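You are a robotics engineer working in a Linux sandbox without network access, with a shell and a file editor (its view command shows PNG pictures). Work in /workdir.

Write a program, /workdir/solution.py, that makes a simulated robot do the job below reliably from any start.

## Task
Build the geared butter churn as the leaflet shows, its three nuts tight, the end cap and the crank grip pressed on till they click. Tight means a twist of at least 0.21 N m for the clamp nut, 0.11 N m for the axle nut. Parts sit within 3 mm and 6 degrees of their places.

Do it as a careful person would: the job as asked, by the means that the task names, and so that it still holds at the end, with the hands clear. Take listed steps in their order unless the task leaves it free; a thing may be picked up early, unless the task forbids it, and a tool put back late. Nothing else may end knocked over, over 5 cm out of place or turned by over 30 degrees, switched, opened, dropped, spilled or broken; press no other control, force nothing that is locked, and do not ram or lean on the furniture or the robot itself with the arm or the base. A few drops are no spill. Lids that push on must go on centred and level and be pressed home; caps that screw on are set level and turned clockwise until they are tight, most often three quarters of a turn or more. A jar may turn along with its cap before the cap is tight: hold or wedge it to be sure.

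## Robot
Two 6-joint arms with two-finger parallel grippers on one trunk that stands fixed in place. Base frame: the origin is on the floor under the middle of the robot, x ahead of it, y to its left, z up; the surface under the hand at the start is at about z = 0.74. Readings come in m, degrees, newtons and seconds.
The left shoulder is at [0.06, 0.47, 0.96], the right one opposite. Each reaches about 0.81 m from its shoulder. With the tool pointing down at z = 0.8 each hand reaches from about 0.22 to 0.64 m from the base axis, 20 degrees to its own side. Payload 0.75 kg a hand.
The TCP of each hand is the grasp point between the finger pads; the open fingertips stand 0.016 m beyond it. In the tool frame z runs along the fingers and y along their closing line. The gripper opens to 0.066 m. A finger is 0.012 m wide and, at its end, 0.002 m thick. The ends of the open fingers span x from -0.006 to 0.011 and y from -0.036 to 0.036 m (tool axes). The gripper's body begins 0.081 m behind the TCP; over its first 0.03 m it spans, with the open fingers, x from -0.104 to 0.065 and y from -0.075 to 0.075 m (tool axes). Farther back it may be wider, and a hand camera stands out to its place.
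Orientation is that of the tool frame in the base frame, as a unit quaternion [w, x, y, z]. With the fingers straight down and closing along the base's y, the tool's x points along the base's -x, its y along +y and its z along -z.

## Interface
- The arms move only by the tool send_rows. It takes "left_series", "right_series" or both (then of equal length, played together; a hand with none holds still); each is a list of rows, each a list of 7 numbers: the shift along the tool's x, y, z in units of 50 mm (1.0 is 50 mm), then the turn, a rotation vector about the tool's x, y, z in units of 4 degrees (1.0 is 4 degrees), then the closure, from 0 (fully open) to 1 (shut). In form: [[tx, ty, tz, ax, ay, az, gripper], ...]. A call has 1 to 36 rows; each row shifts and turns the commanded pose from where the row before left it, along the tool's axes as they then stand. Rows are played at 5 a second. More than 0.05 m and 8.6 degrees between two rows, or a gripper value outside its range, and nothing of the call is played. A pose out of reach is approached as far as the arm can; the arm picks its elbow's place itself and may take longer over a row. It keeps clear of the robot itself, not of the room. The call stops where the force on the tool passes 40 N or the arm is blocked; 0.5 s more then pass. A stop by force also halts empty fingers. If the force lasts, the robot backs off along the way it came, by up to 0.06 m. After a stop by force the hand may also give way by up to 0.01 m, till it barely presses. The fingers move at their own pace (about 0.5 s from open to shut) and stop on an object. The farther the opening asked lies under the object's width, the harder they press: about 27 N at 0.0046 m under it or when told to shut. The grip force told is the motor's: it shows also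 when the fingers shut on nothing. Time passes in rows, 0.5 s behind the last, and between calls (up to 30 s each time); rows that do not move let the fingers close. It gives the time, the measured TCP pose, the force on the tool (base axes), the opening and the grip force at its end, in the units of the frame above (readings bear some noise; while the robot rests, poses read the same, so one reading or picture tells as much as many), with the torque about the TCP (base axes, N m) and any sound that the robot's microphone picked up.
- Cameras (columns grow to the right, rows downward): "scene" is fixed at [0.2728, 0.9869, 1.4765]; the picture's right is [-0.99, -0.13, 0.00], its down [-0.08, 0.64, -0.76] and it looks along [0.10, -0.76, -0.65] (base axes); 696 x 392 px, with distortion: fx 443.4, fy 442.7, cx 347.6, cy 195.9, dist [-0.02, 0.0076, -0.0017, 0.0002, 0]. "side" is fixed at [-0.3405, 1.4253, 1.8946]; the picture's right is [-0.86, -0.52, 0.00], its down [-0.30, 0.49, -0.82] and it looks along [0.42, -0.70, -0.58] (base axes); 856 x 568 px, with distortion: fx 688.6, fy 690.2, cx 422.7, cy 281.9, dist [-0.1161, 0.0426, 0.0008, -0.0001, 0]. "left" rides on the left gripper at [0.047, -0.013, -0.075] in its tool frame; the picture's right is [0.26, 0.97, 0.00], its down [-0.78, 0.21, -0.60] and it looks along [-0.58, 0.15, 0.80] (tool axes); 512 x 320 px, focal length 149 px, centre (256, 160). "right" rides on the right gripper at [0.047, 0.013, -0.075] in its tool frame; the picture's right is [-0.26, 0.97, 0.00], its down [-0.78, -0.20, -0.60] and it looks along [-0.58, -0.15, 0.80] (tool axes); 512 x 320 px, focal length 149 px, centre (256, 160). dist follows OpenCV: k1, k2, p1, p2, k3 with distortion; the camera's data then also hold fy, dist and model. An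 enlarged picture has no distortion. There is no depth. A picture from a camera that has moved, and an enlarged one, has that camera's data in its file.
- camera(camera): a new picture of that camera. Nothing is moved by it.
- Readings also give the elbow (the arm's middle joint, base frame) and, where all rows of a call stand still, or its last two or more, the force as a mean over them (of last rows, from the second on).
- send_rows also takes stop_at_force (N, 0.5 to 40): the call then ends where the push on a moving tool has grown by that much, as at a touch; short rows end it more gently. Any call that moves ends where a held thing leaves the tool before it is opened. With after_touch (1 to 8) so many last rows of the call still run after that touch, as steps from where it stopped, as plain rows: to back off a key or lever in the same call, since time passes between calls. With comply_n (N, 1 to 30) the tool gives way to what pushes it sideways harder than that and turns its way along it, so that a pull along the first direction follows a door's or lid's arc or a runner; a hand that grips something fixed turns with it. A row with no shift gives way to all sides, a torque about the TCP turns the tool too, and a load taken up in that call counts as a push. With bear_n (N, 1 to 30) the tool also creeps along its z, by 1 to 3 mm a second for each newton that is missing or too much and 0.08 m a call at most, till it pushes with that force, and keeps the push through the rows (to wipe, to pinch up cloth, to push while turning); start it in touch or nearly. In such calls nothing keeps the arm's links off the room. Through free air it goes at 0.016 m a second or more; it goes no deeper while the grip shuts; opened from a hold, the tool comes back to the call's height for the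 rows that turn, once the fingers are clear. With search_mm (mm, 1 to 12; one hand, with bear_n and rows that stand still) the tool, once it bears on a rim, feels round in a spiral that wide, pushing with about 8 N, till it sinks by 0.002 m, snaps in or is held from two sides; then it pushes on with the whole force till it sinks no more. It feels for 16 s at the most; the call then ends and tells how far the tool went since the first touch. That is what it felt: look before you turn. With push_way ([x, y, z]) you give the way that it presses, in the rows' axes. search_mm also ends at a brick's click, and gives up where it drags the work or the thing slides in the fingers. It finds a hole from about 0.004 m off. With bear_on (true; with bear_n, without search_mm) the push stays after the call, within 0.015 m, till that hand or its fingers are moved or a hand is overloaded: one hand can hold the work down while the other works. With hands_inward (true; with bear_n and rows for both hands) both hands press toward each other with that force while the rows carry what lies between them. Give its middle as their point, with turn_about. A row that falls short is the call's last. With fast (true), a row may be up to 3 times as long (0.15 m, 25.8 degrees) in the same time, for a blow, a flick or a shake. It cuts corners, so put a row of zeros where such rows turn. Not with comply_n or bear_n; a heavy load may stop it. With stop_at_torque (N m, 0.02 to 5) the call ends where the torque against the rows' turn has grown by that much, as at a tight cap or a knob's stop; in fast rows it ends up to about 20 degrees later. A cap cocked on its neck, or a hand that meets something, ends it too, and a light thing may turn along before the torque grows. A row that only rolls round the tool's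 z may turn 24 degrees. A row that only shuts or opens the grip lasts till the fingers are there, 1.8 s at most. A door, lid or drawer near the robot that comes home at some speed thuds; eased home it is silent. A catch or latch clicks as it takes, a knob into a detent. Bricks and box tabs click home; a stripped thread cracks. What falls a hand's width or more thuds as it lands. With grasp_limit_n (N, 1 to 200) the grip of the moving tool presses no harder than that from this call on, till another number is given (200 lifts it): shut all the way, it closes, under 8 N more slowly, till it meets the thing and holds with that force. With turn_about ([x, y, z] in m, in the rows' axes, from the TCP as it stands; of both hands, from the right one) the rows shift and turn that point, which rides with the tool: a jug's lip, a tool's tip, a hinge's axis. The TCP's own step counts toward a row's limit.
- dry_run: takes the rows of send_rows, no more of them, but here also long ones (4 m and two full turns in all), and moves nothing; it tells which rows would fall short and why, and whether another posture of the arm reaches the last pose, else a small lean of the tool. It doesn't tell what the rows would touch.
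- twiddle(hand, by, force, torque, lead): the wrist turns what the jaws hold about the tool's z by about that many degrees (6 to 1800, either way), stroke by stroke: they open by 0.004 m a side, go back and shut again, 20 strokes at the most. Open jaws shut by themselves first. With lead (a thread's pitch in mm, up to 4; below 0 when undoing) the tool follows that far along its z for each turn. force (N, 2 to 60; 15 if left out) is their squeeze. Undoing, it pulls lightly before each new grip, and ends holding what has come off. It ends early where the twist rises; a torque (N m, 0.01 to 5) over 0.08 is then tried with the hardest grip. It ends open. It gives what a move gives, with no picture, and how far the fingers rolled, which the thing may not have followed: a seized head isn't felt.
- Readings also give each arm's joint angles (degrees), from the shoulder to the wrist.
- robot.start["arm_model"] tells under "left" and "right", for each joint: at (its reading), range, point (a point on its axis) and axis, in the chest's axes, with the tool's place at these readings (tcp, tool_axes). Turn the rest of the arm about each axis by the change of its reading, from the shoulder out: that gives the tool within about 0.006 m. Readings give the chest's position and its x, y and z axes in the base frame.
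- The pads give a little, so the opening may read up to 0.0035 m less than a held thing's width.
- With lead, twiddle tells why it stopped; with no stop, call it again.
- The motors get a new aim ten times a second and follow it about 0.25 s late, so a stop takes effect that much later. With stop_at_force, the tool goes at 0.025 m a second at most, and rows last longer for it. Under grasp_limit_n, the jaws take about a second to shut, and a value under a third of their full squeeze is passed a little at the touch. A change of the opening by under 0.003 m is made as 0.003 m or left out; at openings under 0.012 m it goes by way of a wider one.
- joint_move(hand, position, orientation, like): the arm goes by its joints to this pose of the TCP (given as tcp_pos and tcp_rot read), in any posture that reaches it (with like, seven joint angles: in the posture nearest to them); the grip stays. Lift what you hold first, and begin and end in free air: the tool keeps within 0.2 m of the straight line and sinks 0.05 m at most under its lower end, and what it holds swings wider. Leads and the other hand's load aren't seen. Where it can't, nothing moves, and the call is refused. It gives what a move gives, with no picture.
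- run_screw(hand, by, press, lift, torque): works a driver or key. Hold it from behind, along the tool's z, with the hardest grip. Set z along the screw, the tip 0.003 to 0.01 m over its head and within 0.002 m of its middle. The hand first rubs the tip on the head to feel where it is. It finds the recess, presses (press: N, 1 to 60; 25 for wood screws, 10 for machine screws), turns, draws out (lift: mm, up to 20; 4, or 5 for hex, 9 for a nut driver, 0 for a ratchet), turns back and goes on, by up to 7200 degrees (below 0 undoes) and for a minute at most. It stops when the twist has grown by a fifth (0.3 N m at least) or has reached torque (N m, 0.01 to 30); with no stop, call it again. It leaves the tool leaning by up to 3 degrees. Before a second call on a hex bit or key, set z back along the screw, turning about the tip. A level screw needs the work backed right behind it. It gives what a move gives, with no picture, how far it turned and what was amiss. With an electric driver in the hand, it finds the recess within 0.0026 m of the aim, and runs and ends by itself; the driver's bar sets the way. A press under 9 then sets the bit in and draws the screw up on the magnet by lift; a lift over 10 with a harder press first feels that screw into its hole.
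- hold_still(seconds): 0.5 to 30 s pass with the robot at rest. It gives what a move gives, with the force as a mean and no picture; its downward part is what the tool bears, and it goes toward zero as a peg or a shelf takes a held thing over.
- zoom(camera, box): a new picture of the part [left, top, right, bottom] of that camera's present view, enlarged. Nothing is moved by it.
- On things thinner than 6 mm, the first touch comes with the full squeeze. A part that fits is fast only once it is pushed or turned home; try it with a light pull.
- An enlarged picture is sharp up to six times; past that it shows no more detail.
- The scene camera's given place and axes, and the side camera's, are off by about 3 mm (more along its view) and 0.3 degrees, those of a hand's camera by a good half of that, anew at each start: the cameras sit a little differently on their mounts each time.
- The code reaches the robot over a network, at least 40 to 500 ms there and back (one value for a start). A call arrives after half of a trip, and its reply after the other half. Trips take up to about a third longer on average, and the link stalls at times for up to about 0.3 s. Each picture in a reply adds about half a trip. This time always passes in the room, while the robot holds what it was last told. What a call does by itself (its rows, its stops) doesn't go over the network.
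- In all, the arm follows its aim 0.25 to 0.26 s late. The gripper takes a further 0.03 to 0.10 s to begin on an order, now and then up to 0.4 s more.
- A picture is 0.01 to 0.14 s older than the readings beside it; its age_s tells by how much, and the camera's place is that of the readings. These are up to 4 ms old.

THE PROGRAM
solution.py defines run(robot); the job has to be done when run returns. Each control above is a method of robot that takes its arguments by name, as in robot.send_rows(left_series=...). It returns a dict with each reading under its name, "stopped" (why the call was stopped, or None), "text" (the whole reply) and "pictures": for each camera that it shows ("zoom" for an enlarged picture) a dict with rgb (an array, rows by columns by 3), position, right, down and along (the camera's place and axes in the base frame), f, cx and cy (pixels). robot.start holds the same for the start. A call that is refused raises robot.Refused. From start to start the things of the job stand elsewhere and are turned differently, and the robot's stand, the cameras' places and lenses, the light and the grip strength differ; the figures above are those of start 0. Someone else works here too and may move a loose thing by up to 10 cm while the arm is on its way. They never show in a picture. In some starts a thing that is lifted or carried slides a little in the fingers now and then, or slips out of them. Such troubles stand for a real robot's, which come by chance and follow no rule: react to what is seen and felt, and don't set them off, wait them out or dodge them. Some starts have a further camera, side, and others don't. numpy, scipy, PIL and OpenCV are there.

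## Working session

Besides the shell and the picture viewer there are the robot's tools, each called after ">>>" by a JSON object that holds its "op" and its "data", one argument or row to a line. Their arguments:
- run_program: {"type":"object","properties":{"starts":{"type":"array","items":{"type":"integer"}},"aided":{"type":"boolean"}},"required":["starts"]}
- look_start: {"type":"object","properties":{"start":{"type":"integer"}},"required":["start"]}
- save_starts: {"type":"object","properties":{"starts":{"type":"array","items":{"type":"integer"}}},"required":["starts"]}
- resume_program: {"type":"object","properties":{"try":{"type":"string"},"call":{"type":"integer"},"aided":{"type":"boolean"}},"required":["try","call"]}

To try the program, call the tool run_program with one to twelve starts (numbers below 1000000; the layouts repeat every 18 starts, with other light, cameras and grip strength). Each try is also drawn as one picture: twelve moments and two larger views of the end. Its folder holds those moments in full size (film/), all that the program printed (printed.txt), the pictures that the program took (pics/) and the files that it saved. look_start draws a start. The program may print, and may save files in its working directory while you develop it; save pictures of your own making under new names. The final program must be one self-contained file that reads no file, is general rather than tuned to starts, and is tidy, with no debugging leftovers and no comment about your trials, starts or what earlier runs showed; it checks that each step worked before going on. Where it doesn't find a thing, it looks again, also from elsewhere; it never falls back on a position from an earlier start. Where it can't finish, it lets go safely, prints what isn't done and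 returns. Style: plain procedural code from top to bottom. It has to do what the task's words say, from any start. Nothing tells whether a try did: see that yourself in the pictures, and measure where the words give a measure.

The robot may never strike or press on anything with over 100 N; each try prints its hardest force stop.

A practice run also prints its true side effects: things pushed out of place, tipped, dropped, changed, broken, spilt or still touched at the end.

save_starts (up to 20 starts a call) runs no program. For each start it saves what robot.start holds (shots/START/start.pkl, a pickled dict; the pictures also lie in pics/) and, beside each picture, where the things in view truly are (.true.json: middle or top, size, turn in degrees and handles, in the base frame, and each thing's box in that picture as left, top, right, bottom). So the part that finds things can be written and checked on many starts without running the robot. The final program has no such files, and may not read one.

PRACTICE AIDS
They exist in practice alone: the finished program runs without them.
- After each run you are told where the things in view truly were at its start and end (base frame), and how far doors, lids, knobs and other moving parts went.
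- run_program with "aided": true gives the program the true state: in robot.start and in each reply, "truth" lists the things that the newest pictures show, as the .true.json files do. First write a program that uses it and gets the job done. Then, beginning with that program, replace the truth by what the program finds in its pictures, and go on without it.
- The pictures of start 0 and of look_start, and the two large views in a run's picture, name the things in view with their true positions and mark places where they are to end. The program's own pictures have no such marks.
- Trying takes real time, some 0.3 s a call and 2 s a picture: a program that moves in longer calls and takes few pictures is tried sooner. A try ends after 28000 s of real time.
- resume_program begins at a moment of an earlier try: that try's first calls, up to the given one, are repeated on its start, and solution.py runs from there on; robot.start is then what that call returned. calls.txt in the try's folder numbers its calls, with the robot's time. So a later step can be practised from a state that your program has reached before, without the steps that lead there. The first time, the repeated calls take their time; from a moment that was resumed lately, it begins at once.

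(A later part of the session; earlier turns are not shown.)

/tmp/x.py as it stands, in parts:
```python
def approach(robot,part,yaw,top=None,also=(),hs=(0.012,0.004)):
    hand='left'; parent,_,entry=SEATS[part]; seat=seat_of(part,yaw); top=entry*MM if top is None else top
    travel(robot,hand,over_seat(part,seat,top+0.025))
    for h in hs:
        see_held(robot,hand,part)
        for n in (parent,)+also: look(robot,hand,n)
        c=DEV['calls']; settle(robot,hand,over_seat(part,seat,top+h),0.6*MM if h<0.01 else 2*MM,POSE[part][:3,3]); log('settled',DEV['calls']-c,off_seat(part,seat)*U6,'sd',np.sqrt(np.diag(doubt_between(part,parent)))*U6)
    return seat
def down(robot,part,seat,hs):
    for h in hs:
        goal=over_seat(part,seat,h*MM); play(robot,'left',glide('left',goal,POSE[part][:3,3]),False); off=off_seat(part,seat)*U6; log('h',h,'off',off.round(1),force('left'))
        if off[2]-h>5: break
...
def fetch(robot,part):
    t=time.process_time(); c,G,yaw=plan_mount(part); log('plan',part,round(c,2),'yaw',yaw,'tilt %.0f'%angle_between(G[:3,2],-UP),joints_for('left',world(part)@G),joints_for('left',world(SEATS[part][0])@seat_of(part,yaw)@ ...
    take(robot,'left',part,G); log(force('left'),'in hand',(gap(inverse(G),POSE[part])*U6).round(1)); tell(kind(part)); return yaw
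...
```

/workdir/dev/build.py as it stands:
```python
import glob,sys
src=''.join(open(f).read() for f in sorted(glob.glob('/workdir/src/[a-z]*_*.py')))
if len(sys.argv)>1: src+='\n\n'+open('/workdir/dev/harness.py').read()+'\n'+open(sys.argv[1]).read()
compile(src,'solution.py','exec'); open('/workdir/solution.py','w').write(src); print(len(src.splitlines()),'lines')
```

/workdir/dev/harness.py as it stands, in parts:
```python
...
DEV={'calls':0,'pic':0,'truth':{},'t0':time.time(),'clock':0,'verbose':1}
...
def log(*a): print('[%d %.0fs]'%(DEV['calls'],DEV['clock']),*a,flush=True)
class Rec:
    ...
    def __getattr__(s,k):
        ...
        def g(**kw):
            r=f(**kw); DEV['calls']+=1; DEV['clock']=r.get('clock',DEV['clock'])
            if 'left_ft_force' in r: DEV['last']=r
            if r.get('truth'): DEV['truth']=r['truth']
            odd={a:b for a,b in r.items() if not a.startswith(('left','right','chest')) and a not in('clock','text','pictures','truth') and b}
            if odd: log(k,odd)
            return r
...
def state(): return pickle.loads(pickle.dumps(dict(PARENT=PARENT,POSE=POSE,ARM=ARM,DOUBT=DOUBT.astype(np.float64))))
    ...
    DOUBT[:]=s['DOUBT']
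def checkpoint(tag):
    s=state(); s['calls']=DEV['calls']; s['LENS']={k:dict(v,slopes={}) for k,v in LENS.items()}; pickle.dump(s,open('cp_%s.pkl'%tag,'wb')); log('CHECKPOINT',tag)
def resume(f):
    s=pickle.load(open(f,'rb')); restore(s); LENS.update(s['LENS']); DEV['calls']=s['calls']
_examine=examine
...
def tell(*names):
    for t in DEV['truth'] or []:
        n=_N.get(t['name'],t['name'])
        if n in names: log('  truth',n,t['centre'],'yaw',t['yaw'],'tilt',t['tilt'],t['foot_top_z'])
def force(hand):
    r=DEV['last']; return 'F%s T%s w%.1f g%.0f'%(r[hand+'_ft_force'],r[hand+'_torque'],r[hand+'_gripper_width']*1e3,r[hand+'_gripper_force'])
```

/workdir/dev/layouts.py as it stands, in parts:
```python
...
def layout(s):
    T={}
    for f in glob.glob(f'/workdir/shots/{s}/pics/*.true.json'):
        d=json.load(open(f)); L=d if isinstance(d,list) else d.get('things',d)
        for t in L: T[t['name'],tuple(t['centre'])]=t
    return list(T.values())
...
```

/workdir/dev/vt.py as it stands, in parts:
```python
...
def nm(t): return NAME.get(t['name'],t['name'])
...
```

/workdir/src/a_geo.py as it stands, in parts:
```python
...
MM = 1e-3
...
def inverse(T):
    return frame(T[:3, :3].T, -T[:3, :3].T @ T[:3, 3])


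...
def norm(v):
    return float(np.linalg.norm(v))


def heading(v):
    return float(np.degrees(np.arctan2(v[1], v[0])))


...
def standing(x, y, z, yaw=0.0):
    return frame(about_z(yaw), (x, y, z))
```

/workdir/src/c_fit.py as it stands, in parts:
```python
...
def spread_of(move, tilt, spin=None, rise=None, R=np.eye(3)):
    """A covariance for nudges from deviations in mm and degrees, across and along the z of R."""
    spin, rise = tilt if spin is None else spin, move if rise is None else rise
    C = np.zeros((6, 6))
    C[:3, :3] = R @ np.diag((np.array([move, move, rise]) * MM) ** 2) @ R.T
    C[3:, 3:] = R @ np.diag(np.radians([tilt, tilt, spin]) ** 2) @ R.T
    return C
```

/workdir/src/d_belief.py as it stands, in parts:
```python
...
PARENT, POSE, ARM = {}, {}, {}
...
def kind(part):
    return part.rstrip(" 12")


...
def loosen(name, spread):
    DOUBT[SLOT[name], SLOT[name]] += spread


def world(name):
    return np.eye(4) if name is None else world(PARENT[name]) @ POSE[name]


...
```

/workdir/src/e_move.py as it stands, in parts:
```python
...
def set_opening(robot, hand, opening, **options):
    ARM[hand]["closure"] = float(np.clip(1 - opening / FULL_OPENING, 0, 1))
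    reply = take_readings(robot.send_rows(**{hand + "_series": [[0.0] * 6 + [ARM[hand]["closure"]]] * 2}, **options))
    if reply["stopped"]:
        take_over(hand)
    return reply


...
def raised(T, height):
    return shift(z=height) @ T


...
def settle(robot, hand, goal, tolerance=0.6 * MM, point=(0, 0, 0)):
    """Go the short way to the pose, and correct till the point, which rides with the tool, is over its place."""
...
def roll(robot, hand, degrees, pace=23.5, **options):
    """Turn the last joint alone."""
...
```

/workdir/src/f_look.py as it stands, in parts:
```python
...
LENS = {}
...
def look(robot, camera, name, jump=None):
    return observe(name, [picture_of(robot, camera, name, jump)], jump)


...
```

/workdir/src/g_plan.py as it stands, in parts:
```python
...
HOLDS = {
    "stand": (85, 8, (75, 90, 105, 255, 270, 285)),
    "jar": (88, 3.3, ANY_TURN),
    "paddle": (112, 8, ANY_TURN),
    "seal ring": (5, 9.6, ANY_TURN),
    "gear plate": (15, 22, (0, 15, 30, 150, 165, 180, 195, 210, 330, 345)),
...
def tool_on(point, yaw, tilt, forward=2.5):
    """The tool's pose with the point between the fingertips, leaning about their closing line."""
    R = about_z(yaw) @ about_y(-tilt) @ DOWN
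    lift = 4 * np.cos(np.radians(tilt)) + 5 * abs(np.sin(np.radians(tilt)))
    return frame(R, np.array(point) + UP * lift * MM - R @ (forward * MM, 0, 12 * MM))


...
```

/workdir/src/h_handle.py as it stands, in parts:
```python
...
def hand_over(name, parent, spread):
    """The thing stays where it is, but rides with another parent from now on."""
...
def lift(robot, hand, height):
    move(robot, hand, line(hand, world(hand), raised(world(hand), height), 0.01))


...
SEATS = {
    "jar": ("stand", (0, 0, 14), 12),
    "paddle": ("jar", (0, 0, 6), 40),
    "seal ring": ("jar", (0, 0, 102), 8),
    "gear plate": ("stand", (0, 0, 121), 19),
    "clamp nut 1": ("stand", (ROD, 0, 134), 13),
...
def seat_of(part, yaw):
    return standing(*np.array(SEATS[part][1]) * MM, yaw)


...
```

```bash
cd /workdir; python3 - <<'EOF'
s=open('dev/harness.py').read()
s=s.replace("""def checkpoint(tag):
    s=state(); s['calls']=DEV['calls']; s['LENS']={k:dict(v,slopes={}) for k,v in LENS.items()}; pickle.dump(s,open('cp_%s.pkl'%tag,'wb')); log('CHECKPOINT',tag)""",
"""def checkpoint(tag,quiet=False):
    s=state(); s['calls']=DEV['calls']; s['LENS']={k:dict(v,slopes={},rgb=v['rgb'].shape) for k,v in LENS.items()}; os.makedirs('cp',exist_ok=True); pickle.dump(s,open('cp/%s.pkl'%tag,'wb'))
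    if not quiet: log('CHECKPOINT',tag)
def _saving(f):
    def g(*a,**k):
        if DEV.get('keep'): checkpoint(DEV['calls'],True)
        return f(*a,**k)
    return g
travel=_saving(travel); set_opening=_saving(set_opening)""")
s=s.replace("LENS.update(s['LENS']);","LENS.update({k:dict(v,rgb=np.zeros(v['rgb'],np.uint8) if isinstance(v['rgb'],tuple) else v['rgb']) for k,v in s['LENS'].items()});")
s=s.replace("""odd={a:b for a,b in r.items() if not a.startswith(('left','right','chest')) and a not in('clock','text','pictures','truth') and b}""","""odd={a:str(b)[:75] for a,b in r.items() if not a.startswith(('left','right','chest','stopped ')) and a not in('clock','text','pictures','truth') and b}""")
open('dev/harness.py','w').write(s)
EOF
cat > dev/x7.py <<'EOF'
def regrip(robot,part,squeeze,start=-150):
    hand='left'
    set_opening(robot,hand,(HOLDS[kind(part)][1]+9)*MM); roll(robot,hand,start-ARM[hand]['joints'][5])
    loosen(part,spread_of(0.05,0.1,1,0.5)); look(robot,hand,part)
    N=world(PARENT[part])@standing(*POSE[part][:3,3]); yaw=heading(-(inverse(N)@world(hand))[:3,0])
    settle(robot,hand,N@tool_on((0,0,0.004),yaw,0,1.0),0.8*MM); set_opening(robot,hand,0,grasp_limit_n=squeeze)
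    h=POSE[part][2,3]/MM-SEATS[part][1][2]
    log(part,'over %.2f'%h,'nut in hand',(inverse(world(hand))@world(part))[:3,3]*1e3,force(hand)); return h
def rundown(robot,part,goal):
    hand='left'; d=150-ARM[hand]['joints'][5]
    for k in range(12):
        a=ARM[hand]['joints'][5]; r=roll(robot,hand,d,stop_at_torque=0.1); d=ARM[hand]['joints'][5]-a; log('rolled %.0f'%d,force(hand))
        POSE[part]=raised(POSE[part],-d/360*1.25*MM)
        if r['stopped'] or POSE[part][2,3]/MM-SEATS[part][1][2]<goal+0.5: break
        h=regrip(robot,part,10); d=300
    robot.camera(camera='left'); tell('clamp nut','gear plate')
def run(robot):
    robot=Rec(robot); resume('/workdir/runs/022_start0/cp_nutdown.pkl'); DEV['keep']=1; DEV['verbose']=0; part='clamp nut 1'; seat=seat_of(part,60); hand='left'
    down(robot,part,seat,(5,)); hand_over(part,'stand',spread_of(0.3,0.3,3,0.5))
    rundown(robot,part,2.5); set_opening(robot,hand,0.04,grasp_limit_n=200); lift(robot,hand,0.04); checkpoint('nut1')
    part='clamp nut 2'
    yaw=fetch(robot,part); seat=approach(robot,part,yaw,None,('gear plate',),(0.012,0.003)); down(robot,part,seat,(12,8,5)); hand_over(part,'stand',spread_of(0.3,0.3,3,0.5))
    rundown(robot,part,-3); checkpoint('nut2')
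EOF
cat dev/xbase.py dev/x7.py > /tmp/x.py; python3 dev/build.py /tmp/x.py
```

```text
1244 lines
```

>>> {"op": "resume_program", "data": {
  "try": "022_start0",
  "call": 202,
  "aided": true
}}

```text
start 0: the program ran to its end; ended at 432 s after 135 calls; force stops 0; side effects: churn nut1 is still touched; picture: runs/026_start0/film.png
truly, at the start (base frame, m): churn stand middle [0.454, 0.229, 0.814], turned -85.0 degrees; churn jar middle [0.627, 0.451, 0.795], turned 114.0 degrees; churn paddle middle [0.422, 0.591, 0.816], turned 21.0 degrees; seal ring middle [0.636, 0.203, 0.746], turned -142.0 degrees; gear plate middle [0.538, 0.028, 0.771], turned -90.0 degrees; shaft bush middle [0.575, 0.347, 0.748], turned 125.0 degrees; small gear middle [0.295, 0.221, 0.749], turned -172.0 degrees; large gear middle [0.361, -0.253, 0.754], turned -15.0 degrees; clamp nut middle [0.311, 0.314, 0.748], turned -61.0 degrees; clamp nut middle [0.397, 0.002, 0.748], turned 97.0 degrees; axle nut middle [0.284, 0.071, 0.748], turned 123.0 degrees; end cap middle [0.387, 0.427, 0.747], turned -54.0 degrees; crank grip middle [0.432, -0.119, 0.751], turned -132.0 degrees; leaflet middle [0.732, -0.122, 0.873], turned -86.0 degrees
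truly, at the end (base frame, m): churn stand middle [0.454, 0.229, 0.814], turned -85.0 degrees; churn jar middle [0.455, 0.229, 0.809], turned 92.0 degrees; churn paddle middle [0.455, 0.229, 0.836], turned -31.0 degrees; seal ring middle [0.455, 0.229, 0.863], turned -143.0 degrees; gear plate middle [0.461, 0.231, 0.893], turned -84.0 degrees; shaft bush middle [0.575, 0.347, 0.748], turned 125.0 degrees; small gear middle [0.295, 0.221, 0.749], turned -172.0 degrees; large gear middle [0.361, -0.253, 0.754], turned -15.0 degrees; clamp nut middle [0.461, 0.158, 0.884], turned 175.0 degrees; clamp nut middle [0.447, 0.301, 0.882], turned 46.0 degrees; axle nut middle [0.284, 0.071, 0.748], turned 123.0 degrees; end cap middle [0.387, 0.427, 0.747], turned -54.0 degrees; crank grip middle [0.432, -0.119, 0.751], turned -132.0 degrees
76, 0.892]
[264 309s]   truth clamp nut [0.396, 0.004, 0.764] yaw 97.0 tilt 0 [0.756, 0.772]
[269 316s] settled 1 [-0.52 -0.82 25.07 -0.34  0.07 -0.05] sd [0.48 0.46 0.45 0.28 0.24 1.48]
[274 318s] settled 2 [ 0.09 -0.09 16.56 -0.16 -0.15 -0.04] sd [0.41 0.39 0.36 0.24 0.21 1.26]
[275 320s] h 12 off [ 0.5  0.5 12.2  0.1  0.  -0.1] F[0.2, -0.4, 2.4] T[-0.01, 0.08, -0.04] w26.2 g27
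[276 320s] h 8 off [-0.2  0.1  7.5  0.   0.3 -0.1] F[0.0, 0.4, 3.7] T[0.06, 0.09, 0.01] w26.2 g27
[277 322s] h 5 off [-0.2  0.1  7.5  0.   0.3 -0.1] F[-1.0, 0.8, 4.2] T[0.02, 0.17, 0.03] w26.2 g27
[278 325s] rolled 155 F[1.7, -0.8, -0.4] T[0.25, 0.12, 0.05] w25.9 g27
[283 332s] clamp nut 2 over 7.13 nut in hand [ 0.79 -0.37 19.59] F[-1.4, 2.7, 0.8] T[-0.03, -0.09, -0.04] w26.9 g8
[284 337s] rolled 299 F[1.1, -0.2, -1.2] T[0.05, 0.12, 0.09] w26.2 g8
[290 345s] clamp nut 2 over 6.29 nut in hand [ 0.71 -0.23 19.19] F[4.6, -0.5, 1.5] T[-0.01, 0.11, 0.08] w27.2 g9
[291 348s] rolled 300 F[0.4, -0.3, -0.6] T[-0.13, -0.19, 0.13] w26.2 g8
[298 358s] clamp nut 2 over 5.25 nut in hand [-0.86 -0.59 20.16] F[-0.6, 1.3, -0.3] T[-0.03, -0.1, 0.01] w27.2 g8
[299 363s] rolled 299 F[1.9, -0.5, 0.2] T[0.02, 0.1, 0.08] w26.2 g8
[304 370s] clamp nut 2 over 4.32 nut in hand [ 1.04 -0.22 20.84] F[-2.1, 1.1, 0.2] T[-0.09, -0.14, -0.08] w27.5 g8
[305 376s] rolled 299 F[0.9, 0.2, 0.3] T[0.0, 0.06, 0.14] w26.2 g8
[310 383s] clamp nut 2 over 3.43 nut in hand [ 0.7  -0.08 21.14] F[-2.6, 0.8, 0.0] T[0.08, -0.17, 0.04] w27.5 g8
[311 389s] rolled 300 F[3.4, -0.3, 0.4] T[0.14, 0.03, 0.12] w27.5 g8
[320 400s] clamp nut 2 over 2.44 nut in hand [ 1.08 -0.32 22.01] F[-1.4, 1.0, 0.5] T[-0.05, -0.14, 0.0] w27.5 g8
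[321 405s] rolled 300 F[-2.5, 0.5, 0.7] T[-0.13, -0.01, 0.16] w27.5 g8
[327 414s] clamp nut 2 over 1.37 nut in hand [ 0.71  0.16 21.  ] F[1.2, 0.1, 0.0] T[-0.1, 0.01, -0.02] w26.2 g8
[328 420s] rolled 300 F[-1.2, 0.1, 0.5] T[0.04, 0.04, 0.06] w26.2 g8
[335 429s] clamp nut 2 over 0.38 nut in hand [ 0.61 -0.37 20.75] F[-4.4, 1.8, 0.0] T[-0.09, -0.15, 0.01] w27.5 g8
[336 432s] send_rows {'stopped': 'stopped in row 6 (left hand): the torque grew by the amount asked; the comm'}
[336 432s] rolled 90 F[-2.3, 1.1, 2.2] T[0.1, 0.14, -0.15] w22.7 g6
[337 432s]   truth gear plate [0.461, 0.231, 0.893] yaw -84.0 tilt 1 [0.86, 0.926]
[337 432s]   truth clamp nut [0.461, 0.158, 0.884] yaw 175.0 tilt 0 [0.876, 0.892]
[337 432s]   truth clamp nut [0.447, 0.301, 0.882] yaw 46.0 tilt 0 [0.874, 0.89]
[337 432s] CHECKPOINT nut2
```

```bash
cd /workdir; d=$(ls -d runs/* | tail -1); echo $d; head -24 $d/printed.txt | cut -c1-170
```

```text
runs/026_start0
[203 211s] h 5 off [-0.1  0.4  8.   0.1 -0.1  0.2] F[2.1, -1.0, 6.9] T[0.17, 0.2, -0.06] w26.9 g28
[204 214s] rolled 145 F[-1.4, 1.2, 4.4] T[0.06, 0.22, 0.11] w26.9 g27
[210 222s] clamp nut 1 over 7.57 nut in hand [ 0.12 -0.14 21.17] F[-1.9, 2.6, -0.2] T[-0.11, 0.02, 0.01] w26.6 g8
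[211 226s] rolled 299 F[-6.3, 4.7, -1.2] T[0.03, 0.06, 0.09] w26.2 g8
[217 235s] clamp nut 1 over 6.56 nut in hand [ 1.41 -0.54 19.47] F[-3.0, 1.8, 0.8] T[-0.09, -0.13, 0.0] w27.2 g8
[218 239s] rolled 300 F[5.2, -3.8, 1.7] T[0.03, 0.18, 0.09] w26.2 g8
[225 249s] clamp nut 1 over 5.68 nut in hand [-0.22 -0.32 22.47] F[0.8, -1.1, 0.1] T[-0.12, 0.1, -0.03] w27.5 g8
[226 255s] rolled 299 F[0.2, -0.2, -0.2] T[0.02, 0.05, 0.1] w26.2 g8
[235 266s] clamp nut 1 over 4.62 nut in hand [-0.38 -0.13 20.09] F[-2.9, 1.7, 3.9] T[-0.01, -0.11, 0.04] w27.2 g8
[236 271s] rolled 300 F[-6.5, 5.7, -0.9] T[-0.16, -0.13, -0.02] w26.2 g8
[245 282s] clamp nut 1 over 3.51 nut in hand [ 2.74 -0.49 18.11] F[-0.1, 0.2, 0.4] T[-0.08, -0.08, 0.01] w27.5 g8
[246 287s] rolled 299 F[2.8, -1.7, -0.4] T[-0.02, 0.14, 0.11] w26.2 g8
[247 287s]   truth gear plate [0.461, 0.23, 0.892] yaw -85.0 tilt 0 [0.861, 0.924]
[247 287s]   truth clamp nut [0.461, 0.158, 0.884] yaw 175.0 tilt 0 [0.876, 0.892]
[247 287s]   truth clamp nut [0.397, 0.002, 0.748] yaw 97.0 tilt 0 [0.74, 0.756]
[249 290s] CHECKPOINT nut1
[249 290s] plan clamp nut 2 0.38 yaw 220 tilt 0 [-53.4   60.3   47.99  -2.38  70.74   1.28] [-22.77  18.29  97.69  -2.36  63.22  -6.42] 0.0s
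[264 309s] F[4.0, -5.7, -4.9] T[-0.03, -0.09, 0.01] w26.2 g27 in hand [-1.1  0.2 -1.8 -0.8 -0.   0. ]
[264 309s]   truth clamp nut [0.461, 0.158, 0.884] yaw 175.0 tilt 0 [0.876, 0.892]
[264 309s]   truth clamp nut [0.396, 0.004, 0.764] yaw 97.0 tilt 0 [0.756, 0.772]
[269 316s] settled 1 [-0.52 -0.82 25.07 -0.34  0.07 -0.05] sd [0.48 0.46 0.45 0.28 0.24 1.48]
[274 318s] settled 2 [ 0.09 -0.09 16.56 -0.16 -0.15 -0.04] sd [0.41 0.39 0.36 0.24 0.21 1.26]
[275 320s] h 12 off [ 0.5  0.5 12.2  0.1  0.  -0.1] F[0.2, -0.4, 2.4] T[-0.01, 0.08, -0.04] w26.2 g27
[276 320s] h 8 off [-0.2  0.1  7.5  0.   0.3 -0.1] F[0.0, 0.4, 3.7] T[0.06, 0.09, 0.01] w26.2 g27
```

```bash
cd /workdir; python3 - <<'EOF'
s=open('dev/x7.py').read()
s=s[:s.index('def run(')]+'''def yaw_of(robot,part):
    robot.camera(camera='left'); p=world(part)[:3,3]
    t=min([t for t in DEV['truth'] if t['name']==kind(part)],key=lambda t:norm(np.array(t['centre'])-p)); return t['yaw'],t['centre'][2]
def run(robot):
    robot=Rec(robot); resume('/workdir/runs/026_start0/cp/nut2.pkl'); DEV['keep']=1; DEV['verbose']=0; part='clamp nut 2'; hand='left'
    set_opening(robot,hand,0.037); log(yaw_of(robot,part))
    for k in range(6): roll(robot,hand,4); log('free',force(hand),'lag %.2f'%(ARM[hand]['aim'][5]-ARM[hand]['joints'][5]))
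    regrip(robot,part,200,-40); log(yaw_of(robot,part))
    for k in range(26):
        r=roll(robot,hand,1.5 if k<8 else 4); log('q %.1f lag %.2f'%(ARM[hand]['joints'][5],ARM[hand]['aim'][5]-ARM[hand]['joints'][5]),force(hand),yaw_of(robot,part))
    set_opening(robot,hand,0.037); log(yaw_of(robot,part))
'''
open('dev/x8.py','w').write(s)
EOF
cat dev/xbase.py dev/x8.py > /tmp/x.py; python3 dev/build.py /tmp/x.py
```

```text
1248 lines
```

>>> {"op": "resume_program", "data": {
  "try": "026_start0",
  "call": 337,
  "aided": true
}}

```text
start 0: the program ran to its end; ended at 468 s after 69 calls; force stops 0; side effects: none; picture: runs/027_start0/film.png
truly, at the start (base frame, m): churn stand middle [0.454, 0.229, 0.814], turned -85.0 degrees; churn jar middle [0.627, 0.451, 0.795], turned 114.0 degrees; churn paddle middle [0.422, 0.591, 0.816], turned 21.0 degrees; seal ring middle [0.636, 0.203, 0.746], turned -142.0 degrees; gear plate middle [0.538, 0.028, 0.771], turned -90.0 degrees; shaft bush middle [0.575, 0.347, 0.748], turned 125.0 degrees; small gear middle [0.295, 0.221, 0.749], turned -172.0 degrees; large gear middle [0.361, -0.253, 0.754], turned -15.0 degrees; clamp nut middle [0.311, 0.314, 0.748], turned -61.0 degrees; clamp nut middle [0.397, 0.002, 0.748], turned 97.0 degrees; axle nut middle [0.284, 0.071, 0.748], turned 123.0 degrees; end cap middle [0.387, 0.427, 0.747], turned -54.0 degrees; crank grip middle [0.432, -0.119, 0.751], turned -132.0 degrees; leaflet middle [0.732, -0.122, 0.873], turned -86.0 degrees
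truly, at the end (base frame, m): churn stand middle [0.454, 0.229, 0.814], turned -85.0 degrees; churn jar middle [0.455, 0.23, 0.809], turned 92.0 degrees; churn paddle middle [0.455, 0.23, 0.836], turned -31.0 degrees; seal ring middle [0.455, 0.229, 0.863], turned -143.0 degrees; gear plate middle [0.461, 0.231, 0.893], turned -84.0 degrees; shaft bush middle [0.575, 0.347, 0.748], turned 125.0 degrees; small gear middle [0.295, 0.221, 0.749], turned -172.0 degrees; large gear middle [0.361, -0.253, 0.754], turned -15.0 degrees; clamp nut middle [0.461, 0.158, 0.884], turned 175.0 degrees; clamp nut middle [0.447, 0.301, 0.882], turned 16.0 degrees; axle nut middle [0.284, 0.071, 0.748], turned 123.0 degrees; end cap middle [0.387, 0.427, 0.747], turned -54.0 degrees; crank grip middle [0.432, -0.119, 0.751], turned -132.0 degrees
p nut 2 over 0.02 nut in hand [ 1.77  0.06 20.87] F[-0.2, -1.6, -0.5] T[-0.09, -0.17, 0.1] w26.6 g26
[352 443s] (46.0, 0.882)
[354 444s] q -38.7 lag 1.58 F[5.1, -2.8, 0.7] T[0.0, 0.14, 0.21] w26.6 g27 (45.0, 0.882)
[356 445s] q -36.9 lag 1.23 F[0.8, -1.7, -0.9] T[-0.02, -0.13, 0.1] w26.6 g27 (45.0, 0.882)
[358 446s] q -35.5 lag 1.36 F[3.5, -1.9, 0.5] T[-0.04, 0.14, 0.15] w26.2 g27 (45.0, 0.882)
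[360 446s] q -33.4 lag 0.73 F[-1.5, -0.6, -0.1] T[-0.02, -0.15, 0.07] w26.2 g27 (45.0, 0.882)
[362 447s] q -32.4 lag 1.24 F[2.6, -1.9, 0.7] T[-0.04, 0.17, 0.21] w25.9 g27 (45.0, 0.882)
[364 448s] q -31.0 lag 1.38 F[2.1, -2.1, 0.5] T[-0.03, -0.11, 0.19] w25.9 g26 (44.0, 0.882)
[366 449s] q -29.6 lag 1.47 F[5.1, -3.5, 1.5] T[-0.01, 0.02, 0.25] w25.9 g27 (43.0, 0.882)
[368 450s] q -28.2 lag 1.51 F[5.5, -3.1, 1.6] T[-0.01, 0.18, 0.24] w25.9 g27 (42.0, 0.882)
[370 451s] q -24.3 lag 1.62 F[3.4, -2.0, 0.0] T[0.01, 0.06, 0.33] w25.9 g27 (39.0, 0.882)
[372 452s] q -20.3 lag 1.61 F[5.6, -2.8, 0.1] T[0.03, 0.07, 0.39] w25.9 g28 (36.0, 0.882)
[374 453s] q -16.6 lag 1.92 F[5.0, -3.4, 1.3] T[0.05, 0.15, 0.45] w25.9 g27 (33.0, 0.882)
[376 454s] q -12.6 lag 1.92 F[4.1, -3.2, 1.5] T[0.02, 0.04, 0.44] w25.9 g27 (30.0, 0.882)
[378 455s] q -8.5 lag 1.88 F[3.2, -3.1, 2.0] T[-0.13, -0.05, 0.36] w25.9 g27 (27.0, 0.882)
[380 456s] q -4.7 lag 2.04 F[3.6, -2.1, 2.5] T[0.02, -0.02, 0.46] w26.2 g27 (24.0, 0.882)
[382 457s] q -0.1 lag 1.47 F[0.9, -0.9, 3.5] T[-0.08, -0.04, 0.46] w26.6 g27 (23.0, 0.882)
[384 458s] q 3.9 lag 1.43 F[-1.4, 0.2, 1.7] T[-0.1, 0.0, 0.44] w26.6 g27 (22.0, 0.882)
[386 459s] q 8.0 lag 1.38 F[-5.5, 0.6, 0.1] T[-0.01, -0.1, 0.34] w26.9 g27 (21.0, 0.882)
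[388 460s] q 11.6 lag 1.73 F[-3.3, -0.4, 4.1] T[-0.09, -0.03, 0.43] w26.9 g28 (20.0, 0.882)
[390 461s] q 16.2 lag 1.18 F[-1.1, 0.0, 4.8] T[-0.02, -0.1, 0.25] w26.6 g27 (19.0, 0.882)
[392 462s] q 20.2 lag 1.20 F[-2.8, 1.2, 4.0] T[0.02, -0.12, 0.28] w26.2 g27 (19.0, 0.882)
[394 462s] q 23.9 lag 1.40 F[-7.0, 2.8, 1.4] T[-0.07, -0.12, 0.3] w25.9 g27 (19.0, 0.882)
[396 463s] q 27.6 lag 1.70 F[-8.5, 3.8, 3.0] T[-0.15, -0.09, 0.35] w25.6 g27 (18.0, 0.882)
[398 464s] q 31.4 lag 1.92 F[-2.4, 1.4, 6.2] T[0.09, 0.28, 0.36] w25.6 g27 (17.0, 0.882)
[400 465s] q 35.9 lag 1.47 F[-3.7, 1.4, 2.6] T[0.02, 0.29, 0.26] w25.9 g27 (17.0, 0.882)
[402 466s] q 39.7 lag 1.69 F[-7.5, 2.0, 0.2] T[0.09, 0.15, 0.29] w25.9 g27 (16.0, 0.882)
[404 467s] q 43.8 lag 1.57 F[-4.3, 1.9, 0.7] T[-0.05, 0.05, 0.32] w25.6 g27 (16.0, 0.882)
[406 468s] (16.0, 0.882)
```

```bash
cd /workdir; d=$(ls -d runs/* | tail -1); echo $d; head -12 $d/printed.txt | cut -c1-170
```

```text
runs/027_start0
[339 433s] (46.0, 0.882)
[340 434s] free F[-0.5, -0.5, 0.1] T[-0.04, 0.14, 0.08] w36.5 g0 lag 1.07
[341 434s] free F[-2.8, 0.3, 0.1] T[-0.03, -0.09, 0.04] w36.5 g0 lag 0.93
[342 435s] free F[-3.0, 1.5, -0.5] T[-0.07, -0.01, 0.09] w36.5 g0 lag 1.01
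[343 436s] free F[1.5, -2.3, 0.9] T[0.06, 0.07, 0.05] w36.5 g0 lag 0.98
[344 437s] free F[-1.0, -0.6, -0.2] T[-0.1, -0.06, 0.11] w36.5 g0 lag 0.99
[345 438s] free F[-0.6, 0.2, 0.2] T[-0.03, -0.04, 0.11] w36.5 g0 lag 0.84
[351 443s] clamp nut 2 over 0.02 nut in hand [ 1.77  0.06 20.87] F[-0.2, -1.6, -0.5] T[-0.09, -0.17, 0.1] w26.6 g26
[352 443s] (46.0, 0.882)
[354 444s] q -38.7 lag 1.58 F[5.1, -2.8, 0.7] T[0.0, 0.14, 0.21] w26.6 g27 (45.0, 0.882)
[356 445s] q -36.9 lag 1.23 F[0.8, -1.7, -0.9] T[-0.02, -0.13, 0.1] w26.6 g27 (45.0, 0.882)
[358 446s] q -35.5 lag 1.36 F[3.5, -1.9, 0.5] T[-0.04, 0.14, 0.15] w26.2 g27 (45.0, 0.882)
```

```bash
cd /workdir
rm -f /tmp/a.png; cd dev; python3 layouts.py >/dev/null; python3 - <<'EOF'
from layouts import *
for s in range(18):
    L=layout(s); d={nm(t):t for t in L}
    f=lambda n:'%s(%.2f %.2f %4.0f)'%(n[:5],*d[n]['centre'][:2],d[n]['yaw']) if n in d else n+'?'
    print(s,len(L),f('stand'),f('leaflet'),f('jar'),f('paddle'),f('gear plate'),f('crank grip'))
A=np.array([t['centre'] for s in range(18) for t in layout(s) if t['name']!='leaflet']); print(A.min(0),A.max(0))
EOF
```

```text
0 14 stand(0.45 0.23  -85) leafl(0.73 -0.12  -86) jar(0.63 0.45  114) paddl(0.42 0.59   21) gear (0.54 0.03  -90) crank(0.43 -0.12 -132)
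1 13 stand(0.57 0.07  -91) leaflet? jar(0.54 0.24  -84) paddl(0.65 0.44   60) gear (0.56 -0.16  -63) crank(0.40 -0.42   51)
2 13 stand(0.44 0.19   86) leaflet? jar(0.66 0.29  -86) paddl(0.39 0.53  -48) gear (0.46 -0.04  -99) crank(0.47 -0.19   78)
3 14 stand(0.43 0.16  -91) leafl(0.75 -0.10  -94) jar(0.51 0.38 -151) paddl(0.55 0.60   15) gear (0.51 -0.04   -2) crank(0.29 -0.15   11)
4 13 stand(0.49 -0.01  -89) leaflet? jar(0.60 0.21   52) paddl(0.52 0.37 -179) gear (0.51 -0.20   -2) crank(0.37 -0.15 -160)
5 13 stand(0.51 0.03  -83) leaflet? jar(0.65 0.23   67) paddl(0.51 0.37  176) gear (0.53 -0.25  -76) crank(0.48 -0.12    7)
6 13 stand(0.50 -0.01  -87) leaflet? jar(0.60 0.22    6) paddl(0.44 0.46   62) gear (0.52 -0.24  -55) crank(0.34 -0.40 -168)
7 13 stand(0.54 0.05   68) leaflet? jar(0.73 0.16  155) paddl(0.34 0.52  112) gear (0.53 -0.17   73) crank(0.47 -0.32 -174)
8 13 stand(0.43 0.05  -90) leaflet? jar(0.60 0.09   86) paddl(0.40 0.39   -7) gear (0.49 -0.24  -85) crank(0.41 -0.11  -41)
9 13 stand(0.58 0.06 -125) leaflet? jar(0.68 0.26 -134) paddl(0.38 0.48   94) gear (0.59 -0.19   81) crank(0.47 -0.09   30)
10 13 stand(0.47 -0.04  -91) leaflet? jar(0.66 0.11   27) paddl(0.63 0.29  -15) gear (0.55 -0.29  -11) crank(0.39 -0.34 -174)
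11 13 stand(0.58 0.09  -96) leaflet? jar(0.36 0.40  -71) paddl(0.62 0.36  -86) gear (0.53 -0.15  -75) crank(0.36 -0.20 -109)
12 13 stand(0.57 0.19   -2) leaflet? jar(0.67 0.35   -4) paddl(0.45 0.52   81) gear (0.54 -0.14 -171) crank(0.48 -0.27   47)
13 14 stand(0.46 0.01  -83) leafl(0.71 -0.25  -92) jar(0.56 0.18  -17) paddl(0.43 0.31 -169) gear (0.47 -0.21   37) crank(0.48 -0.48  108)
14 13 stand(0.59 0.05   76) leaflet? jar(0.57 0.49  177) paddl(0.40 0.56   47) gear (0.58 -0.16  -92) crank(0.35 -0.18 -174)
15 13 stand(0.47 0.01   92) leaflet? jar(0.49 0.20  121) paddl(0.54 0.40 -178) gear (0.54 -0.18    0) crank(0.27 -0.04 -156)
16 13 stand(0.44 0.09  -99) leaflet? jar(0.56 0.27 -159) paddl(0.35 0.46  -22) gear (0.52 -0.12  -84) crank(0.31 -0.11 -167)
17 14 stand(0.53 0.04 -107) leafl(0.82 -0.15  -82) jar(0.64 0.23  117) paddl(0.46 0.41  -94) gear (0.56 -0.18  -87) crank(0.40 -0.11  132)
[ 0.221 -0.477  0.746] [0.727 0.596 0.816]
```

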